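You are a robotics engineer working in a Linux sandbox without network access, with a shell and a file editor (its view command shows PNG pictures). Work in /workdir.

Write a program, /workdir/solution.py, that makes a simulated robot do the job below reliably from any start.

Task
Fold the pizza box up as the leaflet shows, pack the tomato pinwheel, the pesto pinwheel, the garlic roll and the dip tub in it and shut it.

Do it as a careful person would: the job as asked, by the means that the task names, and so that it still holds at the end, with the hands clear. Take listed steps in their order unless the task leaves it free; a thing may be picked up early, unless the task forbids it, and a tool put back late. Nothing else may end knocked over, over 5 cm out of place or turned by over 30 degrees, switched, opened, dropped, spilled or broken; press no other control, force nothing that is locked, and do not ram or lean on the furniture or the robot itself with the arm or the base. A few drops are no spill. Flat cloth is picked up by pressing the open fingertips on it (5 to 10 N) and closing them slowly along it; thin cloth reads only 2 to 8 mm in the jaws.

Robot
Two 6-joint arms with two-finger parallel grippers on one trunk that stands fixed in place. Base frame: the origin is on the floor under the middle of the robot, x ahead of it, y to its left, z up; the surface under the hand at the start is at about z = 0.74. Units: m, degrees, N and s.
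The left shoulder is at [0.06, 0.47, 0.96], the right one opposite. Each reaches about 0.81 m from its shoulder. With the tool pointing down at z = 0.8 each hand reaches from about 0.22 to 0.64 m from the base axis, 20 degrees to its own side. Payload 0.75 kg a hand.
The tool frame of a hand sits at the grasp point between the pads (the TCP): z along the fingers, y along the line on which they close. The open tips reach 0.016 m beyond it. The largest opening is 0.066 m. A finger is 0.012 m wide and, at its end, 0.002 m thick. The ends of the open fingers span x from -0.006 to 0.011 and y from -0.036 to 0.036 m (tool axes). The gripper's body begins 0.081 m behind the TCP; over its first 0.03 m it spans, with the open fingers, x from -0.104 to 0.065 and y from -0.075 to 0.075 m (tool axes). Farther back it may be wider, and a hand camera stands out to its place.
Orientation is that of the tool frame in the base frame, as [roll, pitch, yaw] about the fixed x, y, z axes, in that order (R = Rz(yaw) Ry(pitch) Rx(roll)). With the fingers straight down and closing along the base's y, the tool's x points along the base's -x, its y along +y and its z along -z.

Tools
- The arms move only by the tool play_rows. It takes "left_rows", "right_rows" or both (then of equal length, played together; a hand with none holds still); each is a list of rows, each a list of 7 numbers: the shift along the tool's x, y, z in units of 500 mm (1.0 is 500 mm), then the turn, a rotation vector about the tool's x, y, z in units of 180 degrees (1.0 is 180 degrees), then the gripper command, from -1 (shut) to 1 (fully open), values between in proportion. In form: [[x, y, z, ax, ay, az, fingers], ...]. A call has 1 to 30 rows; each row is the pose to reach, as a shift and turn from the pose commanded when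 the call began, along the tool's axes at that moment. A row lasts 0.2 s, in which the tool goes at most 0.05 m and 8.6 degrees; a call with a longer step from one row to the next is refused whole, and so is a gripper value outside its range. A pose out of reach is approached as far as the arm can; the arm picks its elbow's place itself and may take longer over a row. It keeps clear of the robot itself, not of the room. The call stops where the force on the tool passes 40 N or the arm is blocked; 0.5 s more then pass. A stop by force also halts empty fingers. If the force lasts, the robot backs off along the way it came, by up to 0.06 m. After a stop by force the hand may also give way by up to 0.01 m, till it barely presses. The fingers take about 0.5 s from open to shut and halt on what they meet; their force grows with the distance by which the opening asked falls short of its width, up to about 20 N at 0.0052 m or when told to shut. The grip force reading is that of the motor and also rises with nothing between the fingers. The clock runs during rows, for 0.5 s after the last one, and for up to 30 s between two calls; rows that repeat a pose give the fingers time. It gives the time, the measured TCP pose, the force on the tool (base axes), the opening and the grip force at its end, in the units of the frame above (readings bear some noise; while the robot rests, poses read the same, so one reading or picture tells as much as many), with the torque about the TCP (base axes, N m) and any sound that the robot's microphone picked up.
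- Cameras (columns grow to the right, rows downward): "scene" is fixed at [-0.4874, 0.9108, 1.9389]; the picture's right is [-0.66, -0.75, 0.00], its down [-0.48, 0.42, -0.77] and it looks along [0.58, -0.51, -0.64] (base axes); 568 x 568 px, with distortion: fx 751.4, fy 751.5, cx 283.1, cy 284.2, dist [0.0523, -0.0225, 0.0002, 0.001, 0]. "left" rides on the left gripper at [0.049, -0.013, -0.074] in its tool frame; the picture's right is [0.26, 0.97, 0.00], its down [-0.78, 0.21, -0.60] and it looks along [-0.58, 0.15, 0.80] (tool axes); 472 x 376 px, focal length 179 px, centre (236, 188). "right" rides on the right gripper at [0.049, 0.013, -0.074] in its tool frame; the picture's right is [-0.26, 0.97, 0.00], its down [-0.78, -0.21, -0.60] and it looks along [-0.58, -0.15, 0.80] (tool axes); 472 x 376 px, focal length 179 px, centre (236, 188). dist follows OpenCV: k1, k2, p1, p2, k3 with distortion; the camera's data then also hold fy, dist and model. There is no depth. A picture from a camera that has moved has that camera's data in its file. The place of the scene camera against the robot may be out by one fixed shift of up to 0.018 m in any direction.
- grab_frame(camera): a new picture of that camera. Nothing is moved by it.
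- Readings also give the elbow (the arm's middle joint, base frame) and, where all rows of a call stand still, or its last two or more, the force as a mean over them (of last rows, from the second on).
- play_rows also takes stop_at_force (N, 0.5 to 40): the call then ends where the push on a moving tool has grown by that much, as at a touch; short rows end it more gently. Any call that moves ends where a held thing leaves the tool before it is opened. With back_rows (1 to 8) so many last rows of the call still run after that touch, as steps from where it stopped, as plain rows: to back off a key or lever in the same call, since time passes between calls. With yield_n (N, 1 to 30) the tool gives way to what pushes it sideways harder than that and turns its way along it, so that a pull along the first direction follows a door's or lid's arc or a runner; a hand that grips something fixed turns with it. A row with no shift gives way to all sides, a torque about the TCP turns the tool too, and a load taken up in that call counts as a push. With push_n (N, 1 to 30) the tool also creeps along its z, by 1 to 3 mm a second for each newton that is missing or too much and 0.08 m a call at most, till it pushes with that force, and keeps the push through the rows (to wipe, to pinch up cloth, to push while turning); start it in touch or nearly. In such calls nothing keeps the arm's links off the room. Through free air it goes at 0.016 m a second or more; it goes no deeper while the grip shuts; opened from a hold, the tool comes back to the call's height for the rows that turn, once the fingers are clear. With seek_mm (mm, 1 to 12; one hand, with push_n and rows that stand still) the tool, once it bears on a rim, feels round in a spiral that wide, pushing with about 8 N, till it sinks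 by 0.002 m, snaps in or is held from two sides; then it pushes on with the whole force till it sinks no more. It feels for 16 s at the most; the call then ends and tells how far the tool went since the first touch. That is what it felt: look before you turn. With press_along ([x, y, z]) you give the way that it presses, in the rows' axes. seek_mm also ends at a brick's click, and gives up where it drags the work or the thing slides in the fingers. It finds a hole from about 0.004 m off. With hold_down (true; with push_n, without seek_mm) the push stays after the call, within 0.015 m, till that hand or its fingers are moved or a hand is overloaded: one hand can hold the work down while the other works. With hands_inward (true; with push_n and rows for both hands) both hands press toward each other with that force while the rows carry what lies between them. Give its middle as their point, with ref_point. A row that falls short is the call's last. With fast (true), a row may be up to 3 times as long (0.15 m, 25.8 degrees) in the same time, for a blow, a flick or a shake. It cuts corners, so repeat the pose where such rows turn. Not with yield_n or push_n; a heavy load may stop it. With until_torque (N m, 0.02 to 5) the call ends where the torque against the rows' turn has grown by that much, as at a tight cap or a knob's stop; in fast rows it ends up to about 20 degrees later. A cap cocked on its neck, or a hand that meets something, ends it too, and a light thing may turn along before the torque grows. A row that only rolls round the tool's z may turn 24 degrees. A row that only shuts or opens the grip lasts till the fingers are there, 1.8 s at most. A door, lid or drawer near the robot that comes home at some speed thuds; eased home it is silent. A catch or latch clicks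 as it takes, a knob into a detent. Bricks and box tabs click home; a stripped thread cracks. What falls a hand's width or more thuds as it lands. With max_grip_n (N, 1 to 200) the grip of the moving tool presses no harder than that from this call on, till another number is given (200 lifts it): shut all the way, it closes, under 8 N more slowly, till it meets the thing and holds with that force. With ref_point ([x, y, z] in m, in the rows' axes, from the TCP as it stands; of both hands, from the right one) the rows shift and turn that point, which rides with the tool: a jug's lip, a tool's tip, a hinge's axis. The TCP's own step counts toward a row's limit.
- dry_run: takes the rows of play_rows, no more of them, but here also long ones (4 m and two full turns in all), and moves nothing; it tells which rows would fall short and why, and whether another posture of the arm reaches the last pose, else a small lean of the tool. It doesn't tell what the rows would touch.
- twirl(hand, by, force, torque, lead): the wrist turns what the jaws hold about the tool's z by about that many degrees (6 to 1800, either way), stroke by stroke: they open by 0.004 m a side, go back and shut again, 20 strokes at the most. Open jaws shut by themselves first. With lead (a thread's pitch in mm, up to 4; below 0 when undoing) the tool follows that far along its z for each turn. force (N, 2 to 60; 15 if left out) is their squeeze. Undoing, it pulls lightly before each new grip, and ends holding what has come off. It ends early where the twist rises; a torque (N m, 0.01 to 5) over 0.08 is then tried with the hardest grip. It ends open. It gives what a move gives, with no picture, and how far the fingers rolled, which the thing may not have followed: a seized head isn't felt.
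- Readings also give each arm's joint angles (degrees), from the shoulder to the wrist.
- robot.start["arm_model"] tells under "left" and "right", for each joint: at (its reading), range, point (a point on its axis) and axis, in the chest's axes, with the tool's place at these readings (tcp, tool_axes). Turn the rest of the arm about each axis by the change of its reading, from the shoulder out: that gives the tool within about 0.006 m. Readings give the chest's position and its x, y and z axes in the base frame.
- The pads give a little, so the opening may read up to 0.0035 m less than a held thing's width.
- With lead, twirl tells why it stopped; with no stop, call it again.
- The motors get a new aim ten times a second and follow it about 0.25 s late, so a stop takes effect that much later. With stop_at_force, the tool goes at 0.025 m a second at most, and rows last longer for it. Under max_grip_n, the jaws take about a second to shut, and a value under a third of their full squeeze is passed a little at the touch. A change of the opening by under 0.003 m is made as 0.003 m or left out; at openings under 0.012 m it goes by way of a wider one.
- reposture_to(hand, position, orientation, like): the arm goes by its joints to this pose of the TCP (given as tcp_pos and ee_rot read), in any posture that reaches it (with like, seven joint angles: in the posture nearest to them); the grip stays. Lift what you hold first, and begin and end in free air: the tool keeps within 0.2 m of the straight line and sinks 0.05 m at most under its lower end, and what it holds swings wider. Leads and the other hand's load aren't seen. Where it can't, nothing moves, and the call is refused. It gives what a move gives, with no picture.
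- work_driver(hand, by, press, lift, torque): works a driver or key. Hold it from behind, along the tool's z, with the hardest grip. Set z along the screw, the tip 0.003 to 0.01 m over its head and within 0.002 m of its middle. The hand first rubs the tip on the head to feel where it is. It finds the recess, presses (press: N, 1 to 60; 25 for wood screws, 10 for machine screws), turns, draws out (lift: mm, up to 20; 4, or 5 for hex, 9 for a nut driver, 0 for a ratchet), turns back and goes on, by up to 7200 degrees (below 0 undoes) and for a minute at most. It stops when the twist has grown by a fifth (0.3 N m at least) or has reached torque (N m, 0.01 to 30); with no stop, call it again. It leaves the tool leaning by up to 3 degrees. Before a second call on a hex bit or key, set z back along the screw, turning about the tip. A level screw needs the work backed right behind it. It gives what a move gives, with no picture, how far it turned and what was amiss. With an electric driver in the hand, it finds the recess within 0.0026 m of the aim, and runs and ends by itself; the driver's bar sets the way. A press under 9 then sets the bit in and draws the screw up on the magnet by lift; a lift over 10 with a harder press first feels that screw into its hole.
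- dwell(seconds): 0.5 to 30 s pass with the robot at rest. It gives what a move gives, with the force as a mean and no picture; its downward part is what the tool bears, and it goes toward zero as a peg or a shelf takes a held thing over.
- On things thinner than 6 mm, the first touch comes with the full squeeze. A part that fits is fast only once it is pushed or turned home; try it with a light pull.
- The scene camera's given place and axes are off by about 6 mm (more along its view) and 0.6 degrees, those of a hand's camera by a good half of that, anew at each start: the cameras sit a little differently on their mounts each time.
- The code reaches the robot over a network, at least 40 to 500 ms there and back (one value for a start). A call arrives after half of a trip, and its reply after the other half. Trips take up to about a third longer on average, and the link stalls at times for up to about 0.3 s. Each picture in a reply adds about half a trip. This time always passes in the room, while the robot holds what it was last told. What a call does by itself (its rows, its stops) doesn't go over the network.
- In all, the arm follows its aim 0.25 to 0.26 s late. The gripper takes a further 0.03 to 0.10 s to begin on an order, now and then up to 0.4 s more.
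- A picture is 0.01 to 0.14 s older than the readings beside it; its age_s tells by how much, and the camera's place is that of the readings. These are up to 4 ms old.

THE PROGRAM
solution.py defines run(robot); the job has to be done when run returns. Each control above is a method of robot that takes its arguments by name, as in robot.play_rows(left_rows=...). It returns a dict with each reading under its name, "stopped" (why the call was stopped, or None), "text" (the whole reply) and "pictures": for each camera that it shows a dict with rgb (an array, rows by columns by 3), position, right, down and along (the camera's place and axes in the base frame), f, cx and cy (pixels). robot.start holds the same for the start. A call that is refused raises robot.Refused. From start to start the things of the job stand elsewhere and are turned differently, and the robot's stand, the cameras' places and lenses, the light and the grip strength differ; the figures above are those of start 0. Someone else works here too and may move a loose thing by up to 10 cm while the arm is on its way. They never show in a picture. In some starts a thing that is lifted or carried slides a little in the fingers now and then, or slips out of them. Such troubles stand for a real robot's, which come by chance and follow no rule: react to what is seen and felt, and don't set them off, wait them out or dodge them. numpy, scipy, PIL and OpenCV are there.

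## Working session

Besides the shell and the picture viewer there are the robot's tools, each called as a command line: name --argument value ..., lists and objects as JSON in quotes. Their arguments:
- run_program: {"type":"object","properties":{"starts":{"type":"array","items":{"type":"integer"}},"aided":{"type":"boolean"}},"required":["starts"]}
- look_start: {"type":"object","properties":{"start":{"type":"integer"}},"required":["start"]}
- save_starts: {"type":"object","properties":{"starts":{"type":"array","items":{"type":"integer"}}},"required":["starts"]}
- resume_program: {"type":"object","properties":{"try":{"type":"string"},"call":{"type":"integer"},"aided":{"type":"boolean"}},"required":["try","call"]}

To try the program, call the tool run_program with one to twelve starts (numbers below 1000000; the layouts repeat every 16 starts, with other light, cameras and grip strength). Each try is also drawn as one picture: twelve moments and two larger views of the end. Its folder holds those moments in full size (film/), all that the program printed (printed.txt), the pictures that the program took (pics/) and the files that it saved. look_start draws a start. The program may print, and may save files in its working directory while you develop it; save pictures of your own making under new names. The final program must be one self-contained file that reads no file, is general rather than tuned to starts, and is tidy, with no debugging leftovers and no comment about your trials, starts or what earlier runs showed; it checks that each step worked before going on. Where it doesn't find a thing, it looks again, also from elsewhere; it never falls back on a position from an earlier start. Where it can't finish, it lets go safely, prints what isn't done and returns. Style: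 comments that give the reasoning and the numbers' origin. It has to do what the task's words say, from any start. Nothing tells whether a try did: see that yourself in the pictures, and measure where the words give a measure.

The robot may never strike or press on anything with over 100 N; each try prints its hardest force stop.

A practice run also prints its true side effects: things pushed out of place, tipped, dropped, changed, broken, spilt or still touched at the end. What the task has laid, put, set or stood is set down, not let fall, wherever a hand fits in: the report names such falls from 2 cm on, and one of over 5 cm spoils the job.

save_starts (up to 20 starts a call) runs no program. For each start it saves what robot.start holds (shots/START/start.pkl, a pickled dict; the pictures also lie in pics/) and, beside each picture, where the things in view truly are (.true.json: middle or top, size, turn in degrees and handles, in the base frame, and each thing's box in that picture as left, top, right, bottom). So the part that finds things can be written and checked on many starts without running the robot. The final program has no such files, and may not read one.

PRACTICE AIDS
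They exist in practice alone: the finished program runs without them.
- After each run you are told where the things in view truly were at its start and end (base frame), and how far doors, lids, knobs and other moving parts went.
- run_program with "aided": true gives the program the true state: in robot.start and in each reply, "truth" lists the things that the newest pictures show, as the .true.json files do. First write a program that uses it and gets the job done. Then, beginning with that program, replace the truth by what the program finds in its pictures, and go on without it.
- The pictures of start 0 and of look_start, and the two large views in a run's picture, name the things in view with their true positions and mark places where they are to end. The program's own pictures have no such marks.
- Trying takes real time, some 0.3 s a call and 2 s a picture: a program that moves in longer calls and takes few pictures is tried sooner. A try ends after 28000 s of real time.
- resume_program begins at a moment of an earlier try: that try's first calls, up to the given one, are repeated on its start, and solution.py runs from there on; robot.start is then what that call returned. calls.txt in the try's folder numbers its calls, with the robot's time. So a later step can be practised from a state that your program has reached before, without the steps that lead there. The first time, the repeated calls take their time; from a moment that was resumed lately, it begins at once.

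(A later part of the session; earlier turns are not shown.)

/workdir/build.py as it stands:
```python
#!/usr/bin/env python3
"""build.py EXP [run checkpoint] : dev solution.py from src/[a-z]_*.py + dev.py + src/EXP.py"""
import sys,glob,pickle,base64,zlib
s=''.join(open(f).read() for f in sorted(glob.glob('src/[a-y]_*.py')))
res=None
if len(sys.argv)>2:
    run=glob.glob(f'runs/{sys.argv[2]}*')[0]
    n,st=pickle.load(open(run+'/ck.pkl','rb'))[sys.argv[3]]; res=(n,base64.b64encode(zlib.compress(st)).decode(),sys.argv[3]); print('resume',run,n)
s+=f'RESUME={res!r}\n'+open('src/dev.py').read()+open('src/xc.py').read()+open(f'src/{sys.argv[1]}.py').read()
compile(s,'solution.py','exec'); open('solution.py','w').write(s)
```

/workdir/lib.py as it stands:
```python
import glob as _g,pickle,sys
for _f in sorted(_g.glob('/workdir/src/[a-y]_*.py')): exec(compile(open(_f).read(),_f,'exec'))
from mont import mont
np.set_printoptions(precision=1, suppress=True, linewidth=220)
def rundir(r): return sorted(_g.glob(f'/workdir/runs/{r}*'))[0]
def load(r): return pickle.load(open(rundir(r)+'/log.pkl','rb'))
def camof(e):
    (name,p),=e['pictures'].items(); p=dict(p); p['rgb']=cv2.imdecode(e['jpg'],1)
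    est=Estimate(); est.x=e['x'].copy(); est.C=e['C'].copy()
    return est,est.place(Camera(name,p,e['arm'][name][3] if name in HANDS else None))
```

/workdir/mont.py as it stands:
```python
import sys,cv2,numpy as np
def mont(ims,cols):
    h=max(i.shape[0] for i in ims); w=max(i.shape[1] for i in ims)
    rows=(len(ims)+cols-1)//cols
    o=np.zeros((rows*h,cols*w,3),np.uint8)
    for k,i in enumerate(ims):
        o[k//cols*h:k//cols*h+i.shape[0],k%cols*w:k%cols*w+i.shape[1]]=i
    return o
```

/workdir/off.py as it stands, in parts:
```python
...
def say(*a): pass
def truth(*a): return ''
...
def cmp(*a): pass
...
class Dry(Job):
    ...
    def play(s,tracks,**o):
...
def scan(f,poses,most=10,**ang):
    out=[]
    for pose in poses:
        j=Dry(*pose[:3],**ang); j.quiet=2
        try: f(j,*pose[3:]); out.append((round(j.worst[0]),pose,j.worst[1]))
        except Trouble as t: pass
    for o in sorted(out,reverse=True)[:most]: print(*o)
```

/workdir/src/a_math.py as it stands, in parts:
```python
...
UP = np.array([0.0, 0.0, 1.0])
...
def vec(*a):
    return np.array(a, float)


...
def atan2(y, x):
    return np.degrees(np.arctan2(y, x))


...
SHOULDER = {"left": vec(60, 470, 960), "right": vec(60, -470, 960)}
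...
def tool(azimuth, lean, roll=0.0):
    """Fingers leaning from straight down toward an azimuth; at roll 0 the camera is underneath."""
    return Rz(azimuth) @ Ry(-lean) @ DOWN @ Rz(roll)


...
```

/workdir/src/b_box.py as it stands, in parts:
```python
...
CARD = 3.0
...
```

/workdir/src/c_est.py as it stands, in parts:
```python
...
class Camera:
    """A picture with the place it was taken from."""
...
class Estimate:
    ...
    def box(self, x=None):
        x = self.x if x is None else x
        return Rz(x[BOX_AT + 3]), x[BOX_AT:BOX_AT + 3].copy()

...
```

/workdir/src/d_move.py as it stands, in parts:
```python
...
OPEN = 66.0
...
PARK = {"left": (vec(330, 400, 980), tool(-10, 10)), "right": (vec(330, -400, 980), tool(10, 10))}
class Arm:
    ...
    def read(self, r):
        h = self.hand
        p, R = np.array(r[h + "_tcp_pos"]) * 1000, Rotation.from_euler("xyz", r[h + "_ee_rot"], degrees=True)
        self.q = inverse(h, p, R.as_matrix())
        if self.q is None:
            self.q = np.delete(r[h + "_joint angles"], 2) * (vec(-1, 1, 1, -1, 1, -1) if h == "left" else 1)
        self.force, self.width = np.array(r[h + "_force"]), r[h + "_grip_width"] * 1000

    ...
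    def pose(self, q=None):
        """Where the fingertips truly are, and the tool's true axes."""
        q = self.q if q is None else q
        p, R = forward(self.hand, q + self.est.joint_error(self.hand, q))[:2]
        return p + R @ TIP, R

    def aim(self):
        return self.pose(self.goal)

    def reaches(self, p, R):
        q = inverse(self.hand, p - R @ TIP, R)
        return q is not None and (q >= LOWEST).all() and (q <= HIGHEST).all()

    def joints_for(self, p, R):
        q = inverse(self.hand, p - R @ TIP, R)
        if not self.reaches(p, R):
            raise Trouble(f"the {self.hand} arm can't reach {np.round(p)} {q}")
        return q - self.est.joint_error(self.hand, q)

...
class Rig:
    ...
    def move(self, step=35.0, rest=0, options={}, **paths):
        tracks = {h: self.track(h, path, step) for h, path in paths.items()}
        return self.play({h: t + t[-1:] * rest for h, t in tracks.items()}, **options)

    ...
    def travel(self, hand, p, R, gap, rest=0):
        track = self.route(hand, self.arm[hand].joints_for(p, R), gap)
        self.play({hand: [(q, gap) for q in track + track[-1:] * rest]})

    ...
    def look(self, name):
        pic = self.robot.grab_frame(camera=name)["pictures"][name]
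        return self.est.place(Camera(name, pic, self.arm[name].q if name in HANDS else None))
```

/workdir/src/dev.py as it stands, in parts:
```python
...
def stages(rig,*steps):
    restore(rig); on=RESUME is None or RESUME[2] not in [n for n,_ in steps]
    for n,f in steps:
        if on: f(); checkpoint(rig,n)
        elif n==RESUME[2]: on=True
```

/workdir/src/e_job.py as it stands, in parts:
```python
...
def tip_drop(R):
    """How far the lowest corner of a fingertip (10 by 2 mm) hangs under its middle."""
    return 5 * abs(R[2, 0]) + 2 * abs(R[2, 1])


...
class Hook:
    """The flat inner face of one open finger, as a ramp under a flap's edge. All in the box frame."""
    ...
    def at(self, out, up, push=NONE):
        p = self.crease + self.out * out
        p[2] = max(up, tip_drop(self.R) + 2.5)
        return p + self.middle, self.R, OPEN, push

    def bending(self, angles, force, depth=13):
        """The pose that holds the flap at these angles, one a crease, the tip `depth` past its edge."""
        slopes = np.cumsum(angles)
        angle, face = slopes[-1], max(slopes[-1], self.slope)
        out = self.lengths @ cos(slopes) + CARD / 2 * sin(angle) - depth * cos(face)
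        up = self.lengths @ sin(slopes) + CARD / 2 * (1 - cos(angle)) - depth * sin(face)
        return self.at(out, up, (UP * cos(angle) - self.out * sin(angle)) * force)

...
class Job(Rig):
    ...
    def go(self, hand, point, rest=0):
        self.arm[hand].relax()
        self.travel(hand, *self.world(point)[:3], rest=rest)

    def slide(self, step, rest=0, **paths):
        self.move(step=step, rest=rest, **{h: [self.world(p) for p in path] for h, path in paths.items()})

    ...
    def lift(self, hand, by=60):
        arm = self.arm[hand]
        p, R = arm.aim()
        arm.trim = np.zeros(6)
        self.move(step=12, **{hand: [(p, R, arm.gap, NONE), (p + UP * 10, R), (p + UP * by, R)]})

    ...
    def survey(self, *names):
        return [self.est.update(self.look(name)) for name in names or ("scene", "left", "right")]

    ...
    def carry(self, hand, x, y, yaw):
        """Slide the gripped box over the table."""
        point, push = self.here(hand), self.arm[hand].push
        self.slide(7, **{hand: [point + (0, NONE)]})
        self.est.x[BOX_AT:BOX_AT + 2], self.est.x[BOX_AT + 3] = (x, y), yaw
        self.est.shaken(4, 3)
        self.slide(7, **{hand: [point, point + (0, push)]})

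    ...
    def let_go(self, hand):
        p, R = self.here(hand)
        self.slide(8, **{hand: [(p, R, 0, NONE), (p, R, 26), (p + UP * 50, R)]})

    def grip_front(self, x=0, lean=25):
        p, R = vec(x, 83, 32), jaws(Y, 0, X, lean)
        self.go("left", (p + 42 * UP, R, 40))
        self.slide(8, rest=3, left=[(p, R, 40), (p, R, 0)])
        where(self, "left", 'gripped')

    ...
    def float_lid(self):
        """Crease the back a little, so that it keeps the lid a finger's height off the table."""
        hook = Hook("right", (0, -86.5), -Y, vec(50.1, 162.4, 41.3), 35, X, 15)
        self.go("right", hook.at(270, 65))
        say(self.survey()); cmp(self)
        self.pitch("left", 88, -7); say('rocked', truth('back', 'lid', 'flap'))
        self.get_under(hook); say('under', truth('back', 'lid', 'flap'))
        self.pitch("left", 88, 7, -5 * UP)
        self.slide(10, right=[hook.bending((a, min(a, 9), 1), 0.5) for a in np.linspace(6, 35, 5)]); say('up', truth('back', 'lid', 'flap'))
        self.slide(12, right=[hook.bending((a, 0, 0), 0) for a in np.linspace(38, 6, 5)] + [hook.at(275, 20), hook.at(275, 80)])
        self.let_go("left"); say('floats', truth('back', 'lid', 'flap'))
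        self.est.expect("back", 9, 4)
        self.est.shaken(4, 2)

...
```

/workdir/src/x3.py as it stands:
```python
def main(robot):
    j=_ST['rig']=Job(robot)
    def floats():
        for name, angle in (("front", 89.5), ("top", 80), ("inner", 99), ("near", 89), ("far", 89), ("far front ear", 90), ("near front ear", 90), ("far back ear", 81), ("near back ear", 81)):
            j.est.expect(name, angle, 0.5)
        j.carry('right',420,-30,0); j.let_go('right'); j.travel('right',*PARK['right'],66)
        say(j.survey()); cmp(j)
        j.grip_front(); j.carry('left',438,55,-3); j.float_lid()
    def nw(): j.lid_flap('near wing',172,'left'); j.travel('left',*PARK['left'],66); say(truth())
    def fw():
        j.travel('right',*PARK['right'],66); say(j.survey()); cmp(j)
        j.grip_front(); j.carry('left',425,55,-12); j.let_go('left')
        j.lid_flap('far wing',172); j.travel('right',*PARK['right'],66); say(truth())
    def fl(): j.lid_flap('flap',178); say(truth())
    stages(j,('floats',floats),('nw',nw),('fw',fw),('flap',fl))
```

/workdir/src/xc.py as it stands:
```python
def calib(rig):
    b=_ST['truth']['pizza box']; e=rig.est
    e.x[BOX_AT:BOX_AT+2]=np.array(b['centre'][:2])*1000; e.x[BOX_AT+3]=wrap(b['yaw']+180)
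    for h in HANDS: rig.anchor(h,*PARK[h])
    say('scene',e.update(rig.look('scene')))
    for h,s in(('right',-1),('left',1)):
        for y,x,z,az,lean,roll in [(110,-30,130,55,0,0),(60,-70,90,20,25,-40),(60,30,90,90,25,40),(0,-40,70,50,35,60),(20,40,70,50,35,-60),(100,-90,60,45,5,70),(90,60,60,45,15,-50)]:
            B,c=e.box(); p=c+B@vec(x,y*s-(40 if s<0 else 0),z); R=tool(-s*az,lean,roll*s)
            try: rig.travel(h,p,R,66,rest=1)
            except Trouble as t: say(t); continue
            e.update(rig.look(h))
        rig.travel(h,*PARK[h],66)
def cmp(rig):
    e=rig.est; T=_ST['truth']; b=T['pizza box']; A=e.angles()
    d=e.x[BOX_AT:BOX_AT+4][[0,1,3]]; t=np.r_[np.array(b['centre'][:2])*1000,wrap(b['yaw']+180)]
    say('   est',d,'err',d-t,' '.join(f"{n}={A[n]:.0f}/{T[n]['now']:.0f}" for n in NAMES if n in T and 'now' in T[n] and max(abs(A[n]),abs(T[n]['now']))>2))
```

resume_program --try "018_start13" --call 89 --aided true

```text
start 13: the program ran to its end; ended at 259 s after 34 calls; force stops 0; side effects: none; picture: runs/034_start13/film.png
truly, at the start (base frame, m): pizza box middle [0.416, -0.017, 0.741], turned -172.0 degrees; tomato pinwheel middle [0.354, 0.251, 0.764], turned -53.0 degrees; pizza box inside top [0.416, -0.019, 0.743], turned -172.0 degrees; pesto pinwheel middle [0.406, 0.321, 0.764], turned 77.0 degrees; garlic roll middle [0.473, 0.264, 0.767], turned -83.0 degrees; dip tub middle [0.523, 0.335, 0.767], turned -83.0 degrees; serving board middle [0.437, 0.293, 0.746], turned -83.0 degrees; pizza box right side middle [0.31, -0.032, 0.741], turned to 0.0 degrees (shut 90.0, open 0.0); pizza box right front ear middle [0.294, 0.079, 0.741], turned to -0.0 degrees (shut 90.0, open 0.0); pizza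 box right back ear middle [0.327, -0.142, 0.741], turned to 0.0 degrees (shut 90.0, open 0.0); pizza box front wall middle [0.399, 0.094, 0.741], turned to -0.0 degrees (shut 90.0, open 0.0); pizza box back wall middle [0.432, -0.127, 0.741], turned to -0.0 degrees (shut 90.0, open 0.0); pizza box wall top middle [0.395, 0.122, 0.741], turned to -0.0 degrees (shut 90.0, open 0.0); pizza box inner wall middle [0.391, 0.149, 0.741], turned to 0.0 degrees (shut 90.0, open 0.0); pizza box right lid wing middle [0.353, -0.25, 0.741], turned to 0.0 degrees (shut 90.0, open 0.0); pizza box left side middle [0.521, -0.001, 0.741], turned to 0.0 degrees (shut 90.0, open 0.0)
truly, at the end (base frame, m): pizza box middle [0.391, -0.031, 0.742], turned -172.0 degrees; tomato pinwheel middle [0.354, 0.251, 0.764], turned -53.0 degrees; pizza box inside top [0.391, -0.032, 0.743], turned -172.0 degrees; pesto pinwheel middle [0.406, 0.321, 0.764], turned 77.0 degrees; garlic roll middle [0.473, 0.264, 0.767], turned -83.0 degrees; dip tub middle [0.523, 0.335, 0.767], turned -83.0 degrees; pizza box left back ear middle [0.463, -0.103, 0.773], turned to 93.1 degrees (shut 90.0, open 0.0); pizza box left side middle [0.478, -0.018, 0.766], turned to 75.6 degrees (shut 90.0, open 0.0); pizza box left front ear middle [0.462, 0.093, 0.766], turned to -0.5 degrees (shut 90.0, open 0.0); pizza box back wall middle [0.407, -0.141, 0.742], turned to -0.0 degrees (shut 90.0, open 0.0); pizza box left lid wing middle [0.519, -0.236, 0.742], turned to 0.2 degrees (shut 90.0, open 0.0); pizza box front wall middle [0.375, 0.08, 0.742], turned to 0.0 degrees (shut 90.0, open 0.0); pizza box lid middle [0.423, -0.247, 0.741], turned to 0.0 degrees (shut 90.0, open 0.0); pizza box wall top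 middle [0.371, 0.108, 0.742], turned to -0.0 degrees (shut 90.0, open 0.0); pizza box right back ear middle [0.343, -0.12, 0.772], turned to 92.9 degrees (shut 90.0, open 0.0); pizza box inner wall middle [0.367, 0.136, 0.742], turned to -0.0 degrees (shut 90.0, open 0.0)
truly, parts that move: pizza box right side turns from 90 (shut) to 0 (open) degrees: 0 at the start, 0 to 89.9 on the way, 76.4 at the end; pizza box right front ear turns from 90 (shut) to 0 (open) degrees: -0 at the start, -0.7 to -0 on the way, -0.7 at the end; pizza box right back ear turns from 90 (shut) to 0 (open) degrees: 0 at the start, -0.7 to 172 on the way, 92.9 at the end; pizza box front wall turns from 90 (shut) to 0 (open) degrees: -0 at the start, -0 to 0.3 on the way, 0 at the end; pizza box back wall turns from 90 (shut) to 0 (open) degrees: -0 at the start, -0.6 to 2 on the way, -0 at the end; pizza box wall top turns from 90 (shut) to 0 (open) degrees: -0 at the start, -0 to -0 on the way, -0 at the end; pizza box inner wall turns from 90 (shut) to 0 (open) degrees: 0 at the start, 0 to 0 on the way, -0 at the end; pizza box right lid wing turns from 90 (shut) to 0 (open) degrees: 0 at the start, 0 to 0.4 on the way, 0.4 at the end
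```

```bash
cd /workdir; cat $(ls -d runs/* | tail -1)/log.txt | cut -c1-230
```

```text
[92] gripped left tip [87.2 45.4 29. ] off [-1.8  0.4 -1.6] F [-1.5  1.2  3.6] w 1.8 rows 12
[97] [(157, 254), (89, 97), (137, 177)]
[97]    est [395.6 -40.5   3.5] err [ 2.6 -1.5 -0.5] far=75/75 near=75/77
[97] stance right [ -99.4 -115.    67.6] [  5.2  13.9 -98.9] [ 63.3  79.2  57.6 160.1 190.3  33.2  64.9 153.4 131.  119.4  72.6]
[100] gripped right tip [ -87.9 -114.3   35.2] off [2.7 0.7 0.4] F [-1.5 -1.2  2.1] w 2.0 rows 11
[100] near=88 near back ear=1 box [390. -40. 744.] 3.0 tilt 2
[102] turned right tip [-71.5 -54.   36.6] off [ 0.2  0.3 -0.4] F [ 6.6  8.1 -3.6] w 1.8 rows 2
[102] near=88 near back ear=156 box [392. -41. 746.] 4.0 tilt 2
[103] stance right [ -85.1 -107.3   71. ] [ 26.1   8.7 -96.1] [122.9  72.8  45.6 234.6 217.4  23.3  49.4 192.8 161.6 113.6 252.3]
[105] squeezed right tip [-80.9 -55.4  35.3] off [ 0.7 -3.8 -1.3] F [-5.5 -9.8  1.4] w 5.0 rows 20
[105] near=90 near back ear=172 box [396. -33. 746.] 1.0 tilt 3
[106] near=76 near back ear=93 box [394. -38. 747.] 3.0 tilt 3
[109] [(48, 219), (63, 69), (26, 190)]
[109]    est [395.7 -40.4   3.5] err [ 1.7 -2.4  0.5] far=75/73 near=74/76 near back ear=93/93
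[109] stance right [  99.2 -115.    67.7] [ -5.2   0.  -99.9] [ 52.9  79.6 222.2  51.3 236.2  33.4 166.5  69.4  64.8 126.2 128.6]
[111] gripped right tip [  87.4 -114.2   33. ] off [-3.1  0.8 -1.8] F [-7.6 -5.3  2.2] w 2.9 rows 11
[111] far=76 far back ear=-1 box [396. -39. 747.] 3.0 tilt 3
[113] turned right tip [ 67.9 -54.8  33.9] off [-3.8 -0.4 -3.1] F [-14.5  -8.6   0.8] w 2.9 rows 2
[113] far=75 far back ear=149 box [393. -34. 749.] 0.0 tilt 3
[114] stance right [  84.8 -107.3   71. ] [-23.5  42.3 -87.5] [ 57.7  69.5 224.   45.2 264.4  21.1 122.9  90.9  90.   97.  180. ]
[116] squeezed right tip [ 84.8 -56.6  34.4] off [ 3.2 -4.9 -2.1] F [ -8.8 -10.4   2.4] w 7.0 rows 20
[116] far=76 far back ear=172 box [394. -33. 749.] 1.0 tilt 3
[117] far=74 far back ear=93 box [394. -36. 750.] 2.0 tilt 3
[123] [(177, 202), (116, 131), (66, 96)]
[123]    est [393.4 -31.6   8.1] err [ 2.4 -0.6  0.1] far=75/76 far back ear=91/93 near=74/76 near back ear=93/93
[123] == checkpoint back call 123 t 257.9
```

```bash
cd /workdir; sed -i "s/^UNTIL=.*/UNTIL='flap'/" src/x2.py; sed -i 's/np.linspace(6, 35, 5)/np.linspace(6, 37, 5)/' src/e_job.py; ./build.py x2 034 back
```

```text
resume runs/034_start13 123
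```

resume_program --try "034_start13" --call 123 --aided true

```text
start 13: the program ran to its end; ended at 568 s after 134 calls; force stops 0; side effects: none; picture: runs/035_start13/film.png
truly, at the start (base frame, m): pizza box middle [0.416, -0.017, 0.741], turned -172.0 degrees; tomato pinwheel middle [0.354, 0.251, 0.764], turned -53.0 degrees; pizza box inside top [0.416, -0.019, 0.743], turned -172.0 degrees; pesto pinwheel middle [0.406, 0.321, 0.764], turned 77.0 degrees; garlic roll middle [0.473, 0.264, 0.767], turned -83.0 degrees; dip tub middle [0.523, 0.335, 0.767], turned -83.0 degrees; serving board middle [0.437, 0.293, 0.746], turned -83.0 degrees; pizza box right side middle [0.31, -0.032, 0.741], turned to 0.0 degrees (shut 90.0, open 0.0); pizza box right front ear middle [0.294, 0.079, 0.741], turned to -0.0 degrees (shut 90.0, open 0.0); pizza box right back ear middle [0.327, -0.142, 0.741], turned to 0.0 degrees (shut 90.0, open 0.0); pizza box front wall middle [0.399, 0.094, 0.741], turned to -0.0 degrees (shut 90.0, open 0.0); pizza box back wall middle [0.432, -0.127, 0.741], turned to -0.0 degrees (shut 90.0, open 0.0); pizza box wall top middle [0.395, 0.122, 0.741], turned to -0.0 degrees (shut 90.0, open 0.0); pizza box inner wall middle [0.391, 0.149, 0.741], turned to 0.0 degrees (shut 90.0, open 0.0); pizza box right lid wing middle [0.353, -0.25, 0.741], turned to 0.0 degrees (shut 90.0, open 0.0); pizza box left side middle [0.521, -0.001, 0.741], turned to 0.0 degrees (shut 90.0, open 0.0)
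truly, at the end (base frame, m): pizza box middle [0.423, 0.059, 0.741], turned 167.0 degrees; tomato pinwheel middle [0.354, 0.251, 0.764], turned -53.0 degrees; pizza box inside top [0.423, 0.057, 0.743], turned 167.0 degrees; pesto pinwheel middle [0.406, 0.321, 0.764], turned 77.0 degrees; garlic roll middle [0.473, 0.264, 0.767], turned -83.0 degrees; dip tub middle [0.523, 0.335, 0.767], turned -83.0 degrees; pizza box lid flap middle [0.356, -0.228, 0.783], turned to 94.9 degrees (shut 90.0, open 0.0); pizza box lid middle [0.374, -0.153, 0.755], turned to -0.9 degrees (shut 90.0, open 0.0); pizza box back wall middle [0.398, -0.05, 0.744], turned to 6.4 degrees (shut 90.0, open 0.0); pizza box right lid wing middle [0.3, -0.137, 0.775], turned to 94.2 degrees (shut 90.0, open 0.0); pizza box left lid wing middle [0.447, -0.171, 0.775], turned to 95.0 degrees (shut 90.0, open 0.0); pizza box right back ear middle [0.352, -0.009, 0.767], turned to 92.6 degrees (shut 90.0, open 0.0); pizza box left back ear middle [0.456, -0.036, 0.767], turned to 85.2 degrees (shut 90.0, open 0.0); pizza box right side middle [0.343, 0.078, 0.767], turned to 88.7 degrees (shut 90.0, open 0.0); pizza box left side middle [0.503, 0.041, 0.767], turned to 89.3 degrees (shut 90.0, open 0.0); pizza box wall top middle [0.442, 0.14, 0.792], turned to 79.3 degrees (shut 90.0, open 0.0)
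truly, parts that move: pizza box right side turns from 90 (shut) to 0 (open) degrees: 0 at the start, 0 to 89.9 on the way, 88.7 at the end; pizza box right front ear turns from 90 (shut) to 0 (open) degrees: -0 at the start, -0.7 to 156 on the way, 89.7 at the end; pizza box right back ear turns from 90 (shut) to 0 (open) degrees: 0 at the start, -0.7 to 172 on the way, 92.6 at the end; pizza box front wall turns from 90 (shut) to 0 (open) degrees: -0 at the start, -0 to 90.6 on the way, 89.5 at the end; pizza box back wall turns from 90 (shut) to 0 (open) degrees: -0 at the start, -0.6 to 7.7 on the way, 6.4 at the end; pizza box wall top turns from 90 (shut) to 0 (open) degrees: -0 at the start, -0 to 90.1 on the way, 79.3 at the end; pizza box inner wall turns from 90 (shut) to 0 (open) degrees: 0 at the start, 0 to 104.6 on the way, 99.7 at the end; pizza box right lid wing turns from 90 (shut) to 0 (open) degrees: 0 at the start, 0 to 172 on the way, 94.2 at the end
```

```bash
cd /workdir; cat $(ls -d runs/* | tail -1)/log.txt | grep -v -e stance -e '\[(' -e ' est ' | sed 's/front=90[^b]*back=/back=/' | cut -c1-200
```

```text
[126] gripped right tip [ 88.1 -39.2  27.7] off [-1.2  0.8 -2.8] F [ 2.1 -0.   3.7] w 1.8 rows 12
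[131] gripped left tip [-86.9 114.1  34.5] off [ 4.1 -0.9 -0.2] F [0.2 2.2 2.4] w 2.0 rows 11
[131] near=86 near front ear=-1 box [390. -30. 741.] 8.0 tilt 0
[133] turned left tip [-72.   54.   36.8] off [-0.3 -0.4 -0.2] F [-4.9 15.9  0.7] w 1.8 rows 2
[133] near=87 near front ear=156 box [389. -30. 742.] 8.0 tilt 1
[139] gripped left tip [ 88.6 115.6  31.6] off [-2.1  0.6 -3.1] F [-7.4 11.7  3.4] w 3.6 rows 11
[139] far=76 far front ear=1 box [390. -30. 741.] 8.0 tilt 0
[141] turned left tip [71.  57.6 35.6] off [-0.6  3.2 -1.4] F [ 4.5 -5.8 -4.2] w 3.4 rows 2
[141] far=75 far front ear=153 box [387. -30. 742.] 10.0 tilt 0
[147] == checkpoint fore call 147 t 316.5
[153] rocked back=2 far=85 far front ear=80 far back ear=85 near=77 near front ear=82 near back ear=93 box [ 408. -123.  762.] 15.0 tilt 6
[154] under back=2 far=85 far front ear=80 far back ear=85 near=77 near front ear=82 near back ear=93 box [ 407. -123.  762.] 15.0 tilt 6
[156] down front=7 top=4 inner=3 far=90 far front ear=80 far back ear=85 near=77 near front ear=82 near back ear=93 box [ 408. -122.  741.] 15.0 tilt 0
[156] == checkpoint lift call 156 t 332.5
[157] raised left tip [ 43.  138.5  69.5] off [1.  0.  0.1] F [-0.1  0.5 -7.1] w 66.1 rows 12
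[157] front=26 top=10 inner=8 box [ 408. -122.  741.] 15.0 tilt 0
[158] raised left tip [ 43.3 100.4 103.4] off [ 1.3 -0.6  0.5] F [-3.8 10.5 -0.4] w 66.1 rows 11
[158] front=57 top=8 inner=7 box [ 408. -122.  741.] 15.0 tilt 0
[159] raised left tip [ 42.6  54.3 112.4] off [ 0.6  0.2 -0.2] F [-5.1 11.6  1.2] w 66.1 rows 10
[159] front=88 top=7 inner=6 box [ 408. -122.  741.] 15.0 tilt 0
[163] == checkpoint raise call 163 t 346.7
[172] over left tip [42.3 68.8 47.2] off [ 0.3  0.2 -0.3] F [-4.3  7.8  5.8] w 66.1 rows 7
[172] front=91 top=60 inner=14 far=90 far front ear=90 far back ear=85 near=81 near front ear=106 near back ear=93 box [381. -87. 741.] 15.0 tilt 0
[172] == checkpoint over call 172 t 367.4
[173] pinched left tip [43.6 76.3 25.1] off [ 1.6 -4.2 10.1] F [  5.2 -11.8  -1.9] w 18.2 rows 18
[173] front=89 top=90 inner=72 back=2 far=90 far front ear=90 far back ear=85 near=89 near front ear=90 near back ear=93 box [383. -88. 744.] 16.0 tilt 2
[178] front=90 top=79 inner=100 far=90 far front ear=90 far back ear=85 near=89 near front ear=90 near back ear=93 box [382. -88. 742.] 15.0 tilt 0
[178] == checkpoint roll call 178 t 387.7
[187]    !! play_rows None ['heard: click, click']
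[187] gripped left tip [-1.7 83.1 27.8] off [-1.7  0.1 -4.2] F [ 0.5 -0.5  5.8] w 8.5 rows 12
[194] rocked back=-0(old) lid=-1 flap=0 box [437.  58. 754.] -3.0 tilt 6
[195] under back=-0(old) lid=-1 flap=0 box [436.  58. 754.] -3.0 tilt 7
[197] up back=-0(old) lid=14 flap=2 box [436.  59. 742.] -3.0 tilt 0
[199] floats back=-0(old) lid=-1 flap=1 box [436.  58. 741.] -3.0 tilt 0
[199] == checkpoint floats call 199 t 436.1
[204] under back=8 near wing=0 box [437.  59. 741.] -2.0 tilt 0
[206] held back=6 near wing=9 box [438.  60. 753.] -2.0 tilt 6
[208] settled left tip [ -46.2 -216.5   45.1] off [-0.8 -1.5 -0.5] F [-10.9   5.1   3.1] w 66.1 rows 2
[208] near wing=88 box [438.  59. 751.] -2.0 tilt 6
[210] settled left tip [ -28.9 -215.2   39.5] off [ 1.3 -0.2  0.9] F [-7.4  2.7  5.1] w 66.1 rows 2
[210] near wing=132 box [438.  59. 751.] -2.0 tilt 6
[212] settled left tip [ -19.9 -214.9   25.7] off [1.6 0.1 2.3] F [-10.3  14.5  14.1] w 65.9 rows 2
[212] near wing=172 box [438.  59. 751.] -2.0 tilt 6
[216] back=6 lid=-1 flap=1 far=89 far front ear=90(old) far back ear=85 far wing=1 near=89 near front ear=90(old) near back ear=93 near wing=94 box [438.  60. 741.] -2.0 tilt 0
[216] == checkpoint nw call 216 t 479.0
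[222] gripped left tip [-2.2 83.4 28.2] off [-2.2  0.4 -3.8] F [-3.7  3.4  4. ] w 8.5 rows 12
[230] under back=6 far wing=1 box [423.  58. 741.] -12.0 tilt 0
[232] held back=6 far wing=13 box [421.  59. 753.] -12.0 tilt 6
[234] settled right tip [  44.9 -226.1   47.2] off [-0.5 -1.1  1.7] F [13.9  4.7 -0.7] w 66.1 rows 2
[234] far wing=86 box [423.  58. 751.] -13.0 tilt 6
[236] settled right tip [  29.1 -224.7   39.2] off [-1.1  0.3  0.6] F [10.6  3.3  2.3] w 66.1 rows 2
[236] far wing=127 box [423.  58. 751.] -13.0 tilt 6
[238] settled right tip [  21.1 -224.    24.7] off [-0.4  1.   1.4] F [ 1.4 -5.5 25. ] w 63.7 rows 2
[238] far wing=172 box [422.  58. 751.] -13.0 tilt 6
[242] back=6 lid=-1 flap=1 far=89 far front ear=90(old) far back ear=85 far wing=95 near=89 near front ear=90(old) near back ear=93 near wing=94 box [423.  58. 741.] -13.0 tilt 0
[242] == checkpoint fw call 242 t 538.4
[247] under back=6 flap=1 box [423.  58. 741.] -13.0 tilt 0
[249] held back=6 flap=10 box [422.  59. 751.] -13.0 tilt 6
[250] settled right tip [  -1.  -266.    46.4] off [-1.   1.   0.2] F [-6.  -8.3  3.8] w 66.1 rows 16
[250] flap=99 box [422.  59. 750.] -13.0 tilt 6
[252] settled right tip [  -0.6 -250.2   38. ] off [-0.6  1.3 -1.1] F [-5.6 -5.3  3.6] w 66.1 rows 2
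[252] flap=140 box [422.  59. 750.] -13.0 tilt 6
[254] settled right tip [   0.3 -243.5   25.1] off [ 0.3 -1.4  4. ] F [ -7.9 -17.5  28.9] w 66.1 rows 2
[254] flap=172 box [422.  60. 750.] -13.0 tilt 6
[257] back=6 lid=-1 flap=95 far=89 far front ear=90(old) far back ear=85 far wing=95 near=89 near front ear=90(old) near back ear=93 near wing=94 box [423.  59. 741.] -13.0 tilt 0
[257] == checkpoint flap call 257 t 567.7
```

```bash
cd /workdir; cat > t2.py <<'E'
from lib import *
import json
ims=[]; names=set()
for s in range(16):
    S=pickle.load(open(f'shots/{s}/start.pkl','rb'))
    T={}
    for f in _g.glob(f'shots/{s}/pics/*.true.json'):
        d=json.load(open(f))
        for t in (d if isinstance(d,list) else d['things']): T[t['name']]=t
    names|=set(T)
    c=Camera('scene',S['pictures']['scene']); b=T.get('serving board')
    print(s,[ (n[:3],tuple(int(round(v*1000)) for v in T[n]['centre'][:2]),round(T[n]['size'][0]*1000),round(T[n]['size'][2]*1000)) for n in ('tomato pinwheel','pesto pinwheel','garlic roll','dip tub') if n in T],b and b['yaw'])
    ims.append(cv2.resize(c.rgb[...,::-1],(320,320),interpolation=cv2.INTER_AREA))
print([n for n in names if 'pizza' not in n])
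cv2.imwrite('v/a.png',mont(ims,4))
E
python3 t2.py
```

```text
Traceback (most recent call last):
  File "/workdir/t2.py", line 7, in <module>
    for f in _g.glob(f'shots/{s}/pics/*.true.json'):
             ^^
NameError: name '_g' is not defined
```

View /workdir/v/a.png

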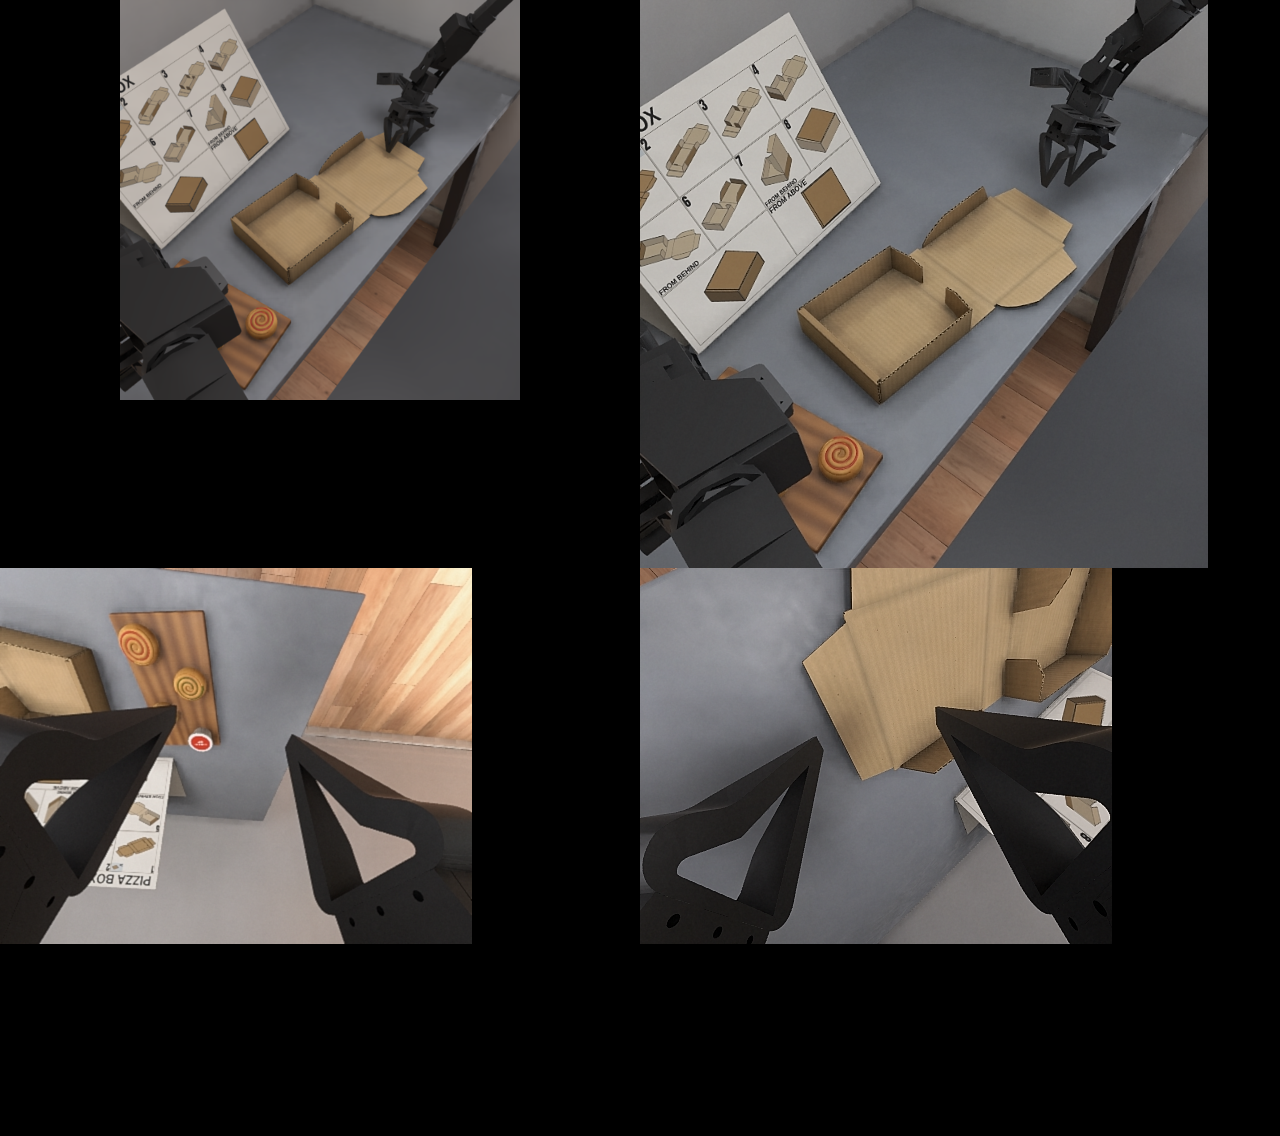

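```bash
cd /workdir; sed -i 's/^import glob as _g,pickle,sys/import glob,pickle,sys,json\n_g=glob/' lib.py; sed -i 's/_g.glob/glob.glob/' t2.py; python3 t2.py
```

```text
0 [('tom', (357, 265), 54, 24), ('pes', (417, 329), 54, 24), ('gar', (477, 265), 51, 30), ('dip', (535, 330), 51, 30)] -90.0
1 [('tom', (370, 253), 54, 24), ('pes', (404, 334), 54, 24), ('gar', (483, 295), 51, 30), ('dip', (515, 375), 51, 30)] -70.0
2 [('tom', (348, 283), 54, 24), ('pes', (420, 333), 54, 24), ('gar', (465, 257), 51, 30), ('dip', (536, 307), 51, 30)] None
3 [('tom', (387, 252), 54, 24), ('pes', (449, 314), 54, 24), ('gar', (507, 248), 51, 30), ('dip', (567, 310), 51, 30)] -92.0
4 [('tom', (427, 258), 54, 24), ('pes', (470, 335), 54, 24), ('gar', (543, 287), 51, 30), ('dip', (584, 363), 51, 30)] -76.0
5 [('tom', (366, 259), 54, 24), ('pes', (423, 325), 54, 24), ('gar', (486, 264), 51, 30), ('dip', (541, 331), 51, 30)] -87.0
6 [('tom', (419, 239), 54, 24), ('pes', (482, 299), 54, 24), ('gar', (539, 232), 51, 30), ('dip', (600, 293), 51, 30)] -93.0
7 [('tom', (336, 286), 54, 24), ('pes', (394, 352), 54, 24), ('gar', (456, 290), 51, 30), ('dip', (512, 356), 51, 30)] None
8 [('tom', (393, 277), 54, 24), ('pes', (457, 337), 54, 24), ('gar', (513, 269), 51, 30), ('dip', (575, 329), 51, 30)] None
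9 [('tom', (487, 240), 54, 24), ('pes', (543, 307), 54, 24), ('gar', (607, 247), 51, 30), ('dip', (661, 314), 51, 30)] None
10 [('tom', (396, 335), 54, 24), ('pes', (476, 371), 54, 24), ('gar', (507, 289), 51, 30), ('dip', (585, 325), 51, 30)] -113.0
11 [('tom', (391, 284), 54, 24), ('pes', (464, 333), 54, 24), ('gar', (508, 257), 51, 30), ('dip', (579, 307), 51, 30)] -103.0
12 [('tom', (328, 251), 54, 24), ('pes', (387, 316), 54, 24), ('gar', (448, 253), 51, 30), ('dip', (505, 317), 51, 30)] -89.0
13 [('tom', (354, 251), 54, 24), ('pes', (406, 321), 54, 24), ('gar', (473, 264), 51, 30), ('dip', (523, 335), 51, 30)] -83.0
14 [('tom', (379, 229), 54, 24), ('pes', (439, 294), 54, 24), ('gar', (499, 230), 51, 30), ('dip', (557, 295), 51, 30)] -90.0
15 [('tom', (397, 281), 54, 24), ('pes', (471, 328), 54, 24), ('gar', (513, 251), 51, 30), ('dip', (585, 299), 51, 30)] -104.0
['dip tub', 'garlic roll', 'serving board', 'pesto pinwheel', 'tomato pinwheel']
```

View /workdir/v/a.png

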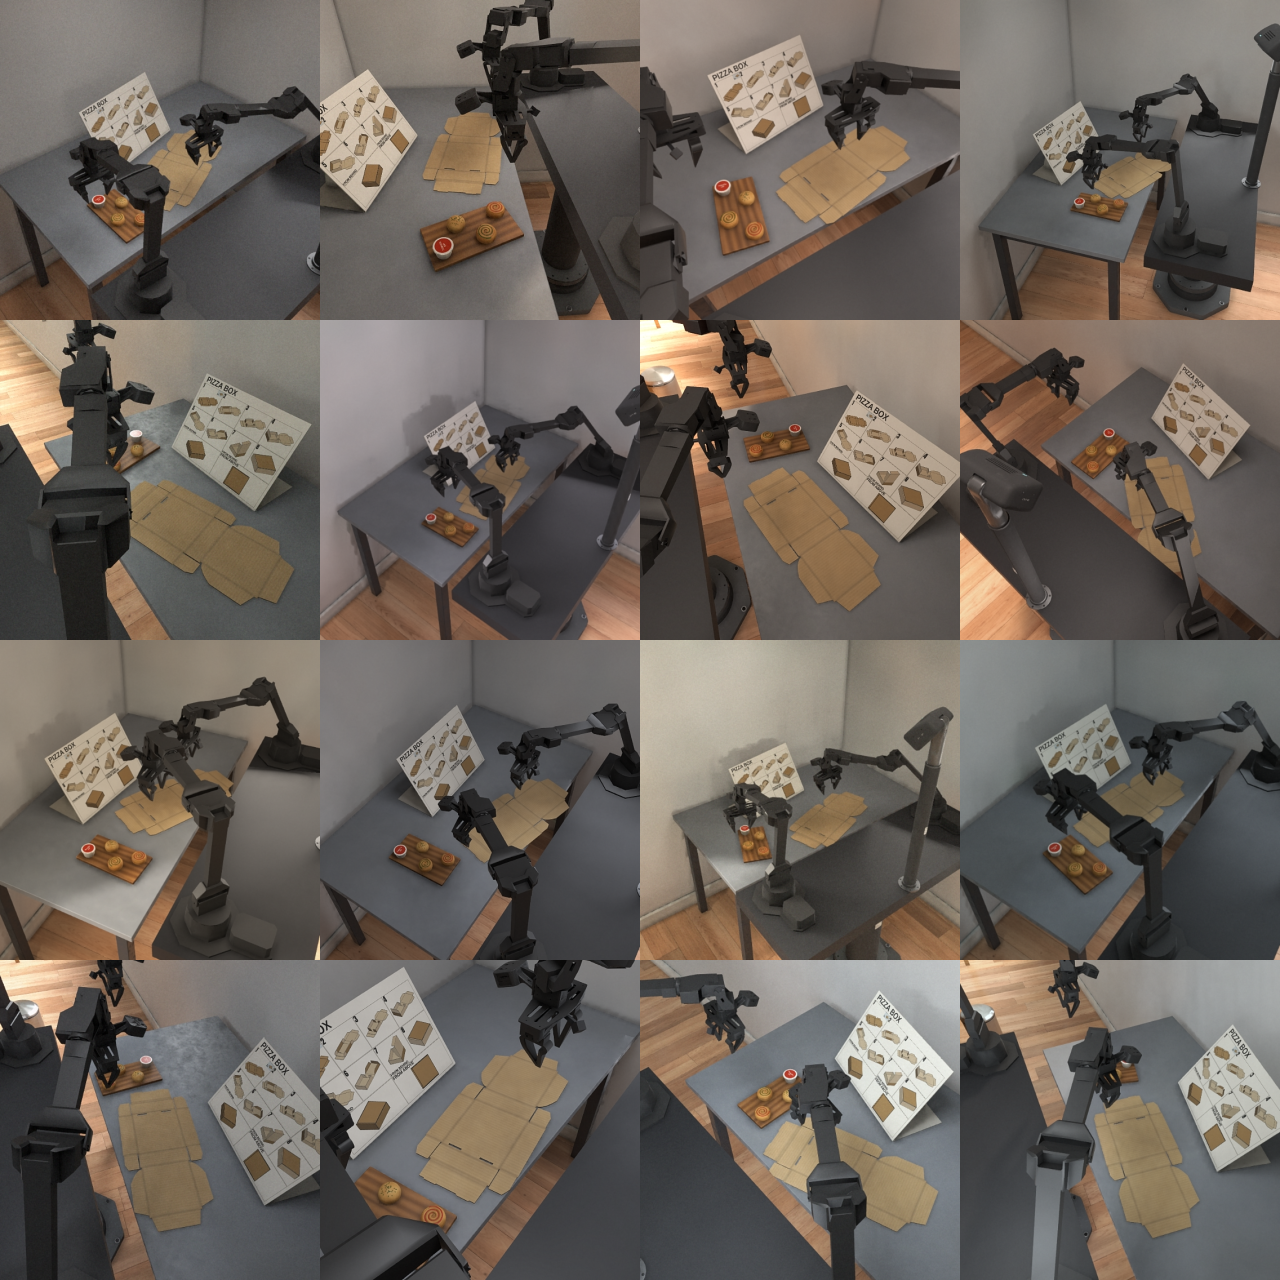

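```bash
cd /workdir; python3 - <<'E'
s=open('src/e_job.py').read()
s=s.replace('''

FX = 42''','''
    def pack_one(self, at, slot):
        arm, (B, c) = self.arm["left"], self.est.box()
        to = c + B @ vec(*slot, CARD)
        away = at - SHOULDER["left"]
        for lean in (0, 6, 12, 18, 24, 30):
            R, Q = tool(atan2(away[1], away[0]), lean), B @ tool(-45, lean)
            if all(arm.reaches(p, A) and arm.joints_for(p, A)[2] > 48 for p, A in ((at, R), (to + UP * 70, Q))):
                break
        low = UP * (5 + tip_drop(R))
        self.travel("left", at + low + 60 * UP, R, OPEN, rest=1)
        self.look("left")
        self.move(step=8, left=[(at + low, R, OPEN)], rest=1)
        self.play({"left": [(arm.goal, 0)] * 4}, max_grip_n=4)
        say('gripped', lean, arm.width, self.reply["left_grip_force"], arm.pose()[0] - arm.aim()[0])
        high = c[2] + 72 + low[2]
        self.move(step=14, left=[(vec(*at[:2], high), R), (vec(*to[:2], high), Q)])
        self.move(step=7, left=[(to + low, Q)], rest=1)
        say('down', arm.width, arm.pose()[0] - arm.aim()[0], arm.force)
        gap = min(OPEN, arm.width + 9)
        self.play({"left": [(arm.goal, gap)] * 2})
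        self.move(step=10, left=[(to + low - Q[:, 2] * 45, Q), (vec(*to[:2], high), Q)], options={"max_grip_n": 200})

    def shut(self):
        hook = Hook("right", (0, -86.5), -Y, vec(50.1, 162.4), 30, X, 20)
        self.go("right", hook.at(228, 85))
        say(self.survey()); cmp(self)
        self.slide(8, right=[hook.at(228, 40), hook.at(222, 0), hook.at(200, 0)])
        T = lambda: say(truth('back', 'lid', 'flap', 'far wing', 'near wing', 'far back ear', 'far'))
        T()
        self.slide(12, right=[hook.bending((a, min(a, 10)), 0.6, 16) for a in np.linspace(8, 60, 5)]); T()
        self.let_go("left"); self.travel("left", *PARK["left"], OPEN)
        self.slide(12, right=[hook.bending((a, 10), 0.6, 20) for a in np.linspace(70, 92, 3)]); T()
        for a in (25, 35, 45, 60, 70, 76, 82, 90):
            self.slide(8, right=[hook.bending((91, a), 0.8, 25)]); T(); self.look("scene")
        self.slide(4, right=[hook.bending((91, 91), 5, 25)]); T()
        self.lift("right"); T()


FX = 42''')
open('src/e_job.py','w').write(s)
open('src/x3.py','w').write('''def main(robot):
    j=_ST['rig']=Job(robot)
    def pack():
        j.travel('right',*PARK['right'],66); j.travel('left',*PARK['left'],66); say(j.survey()); cmp(j)
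        T=_ST['truth']
        for n,slot in (('dip tub',(32,-34)),('garlic roll',(-32,-34)),('pesto pinwheel',(32,30)),('tomato pinwheel',(-32,30))):
            t=T[n]; j.pack_one(vec(t['centre'][0]*1000,t['centre'][1]*1000,752),slot)
            say(j.survey('scene','left')); cmp(j); B,c=j.est.box(); say(n,B.T@(np.array(T[n]['centre'])*1000-c),T[n]['tilt'])
    def moved():
        j.grip_front(); j.carry('left',410,-60,0)
    stages(j,('packed',pack),('moved',moved),('shut',j.shut))
''')
E
cat > t1.py <<'E'
from off import *
A=dict(front=90,top=80,inner=99,far=89,near=89,far_front_ear=90,near_front_ear=90,far_back_ear=90,near_back_ear=90,far_wing=94,near_wing=94,flap=94)
Dry.look=lambda s,n:None
def f(j): j.grip_front(); j.shut()
scan(f,[(x,y,a) for x in (380,420) for y in (-40,-70,-100) for a in (-15,0,15)],18,**A)
E
OMP_NUM_THREADS=1 python3 t1.py; ./build.py x3 035 flap
```

```text
19 (420, -40, 15) r shut 
19 (420, -40, 0) r shut 
19 (420, -70, 15) r shut 
19 (420, -70, 0) r shut 
19 (420, -100, 15) r shut 
19 (380, -40, 15) r shut 
19 (380, -40, 0) r shut 
14 (380, -70, 15) r lift q4=17
10 (420, -100, 0) r lift q4=15
10 (380, -70, 0) r lift q4=15
9 (380, -100, 15) r shut q4=15
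-1 (380, -100, 0) r lift q4=12
-7 (420, -100, -15) r shut q3=142 q4=19
-16 (380, -100, -15) r shut q3=151 q4=19
-17 (420, -70, -15) r shut q3=152 q4=15
-26 (420, -40, -15) r shut q3=161 q4=10
-27 (380, -70, -15) r shut q3=162 q4=13
resume runs/035_start13 257
```

```bash
cd /workdir; sed -i "s/j.carry('left',410,-60,0)/j.carry('left',415,-45,8)/" src/x3.py; ./build.py x3 035 flap
```

```text
resume runs/035_start13 257
```

resume_program --try "035_start13" --call 257 --aided true

```text
start 13: the program ran to its end; ended at 714 s after 76 calls; force stops 0; side effects: supper board was pushed out of place; pizza box lid is still touched; picture: runs/036_start13/film.png
truly, at the start (base frame, m): pizza box middle [0.416, -0.017, 0.741], turned -172.0 degrees; tomato pinwheel middle [0.354, 0.251, 0.764], turned -53.0 degrees; pizza box inside top [0.416, -0.019, 0.743], turned -172.0 degrees; pesto pinwheel middle [0.406, 0.321, 0.764], turned 77.0 degrees; garlic roll middle [0.473, 0.264, 0.767], turned -83.0 degrees; dip tub middle [0.523, 0.335, 0.767], turned -83.0 degrees; serving board middle [0.437, 0.293, 0.746], turned -83.0 degrees; pizza box right side middle [0.31, -0.032, 0.741], turned to 0.0 degrees (shut 90.0, open 0.0); pizza box right front ear middle [0.294, 0.079, 0.741], turned to -0.0 degrees (shut 90.0, open 0.0); pizza box right back ear middle [0.327, -0.142, 0.741], turned to 0.0 degrees (shut 90.0, open 0.0); pizza box front wall middle [0.399, 0.094, 0.741], turned to -0.0 degrees (shut 90.0, open 0.0); pizza box back wall middle [0.432, -0.127, 0.741], turned to -0.0 degrees (shut 90.0, open 0.0); pizza box wall top middle [0.395, 0.122, 0.741], turned to -0.0 degrees (shut 90.0, open 0.0); pizza box inner wall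 middle [0.391, 0.149, 0.741], turned to 0.0 degrees (shut 90.0, open 0.0); pizza box right lid wing middle [0.353, -0.25, 0.741], turned to 0.0 degrees (shut 90.0, open 0.0); pizza box left side middle [0.521, -0.001, 0.741], turned to 0.0 degrees (shut 90.0, open 0.0)
truly, at the end (base frame, m): pizza box middle [0.392, 0.245, 0.741], turned -178.0 degrees; tomato pinwheel middle [0.359, 0.267, 0.755], turned -60.0 degrees; pizza box inside top [0.392, 0.243, 0.743], turned -178.0 degrees; pesto pinwheel middle [0.425, 0.272, 0.755], turned 59.0 degrees; garlic roll middle [0.362, 0.207, 0.758], turned -102.0 degrees; dip tub middle [0.535, 0.424, 0.767], turned -88.0 degrees; pizza box lid flap middle [0.401, 0.004, 0.887], turned to 95.3 degrees (shut 90.0, open 0.0); pizza box lid middle [0.399, 0.054, 0.821], turned to 2.7 degrees (shut 90.0, open 0.0); pizza box left lid wing middle [0.474, 0.066, 0.839], turned to 94.9 degrees (shut 90.0, open 0.0); pizza box right lid wing middle [0.323, 0.06, 0.839], turned to 94.2 degrees (shut 90.0, open 0.0); pizza box back wall middle [0.396, 0.138, 0.756], turned to 35.7 degrees (shut 90.0, open 0.0); pizza box left back ear middle [0.449, 0.162, 0.767], turned to 86.9 degrees (shut 90.0, open 0.0); pizza box right back ear middle [0.341, 0.16, 0.767], turned to 91.0 degrees (shut 90.0, open 0.0); pizza box wall top middle [0.389, 0.328, 0.792], turned to 78.9 degrees (shut 90.0, open 0.0); pizza box front wall middle [0.388, 0.332, 0.767], turned to 89.5 degrees (shut 90.0, open 0.0); pizza box inner wall middle [0.389, 0.325, 0.768], turned to 100.1 degrees (shut 90.0, open 0.0)
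truly, parts that move: pizza box right side turns from 90 (shut) to 0 (open) degrees: 0 at the start, 0 to 89.3 on the way, 88.7 at the end; pizza box right front ear turns from 90 (shut) to 0 (open) degrees: -0 at the start, -0.7 to 156 on the way, 89.6 at the end; pizza box right back ear turns from 90 (shut) to 0 (open) degrees: 0 at the start, 0 to 92.9 on the way, 91 at the end; pizza box front wall turns from 90 (shut) to 0 (open) degrees: -0 at the start, -0 to 90.6 on the way, 89.5 at the end; pizza box back wall turns from 90 (shut) to 0 (open) degrees: -0 at the start, -0.6 to 58.1 on the way, 35.7 at the end; pizza box wall top turns from 90 (shut) to 0 (open) degrees: -0 at the start, -0 to 90.1 on the way, 78.9 at the end; pizza box inner wall turns from 90 (shut) to 0 (open) degrees: 0 at the start, 0 to 104.6 on the way, 100.1 at the end; pizza box right lid wing turns from 90 (shut) to 0 (open) degrees: 0 at the start, 0 to 172 on the way, 94.2 at the end
```

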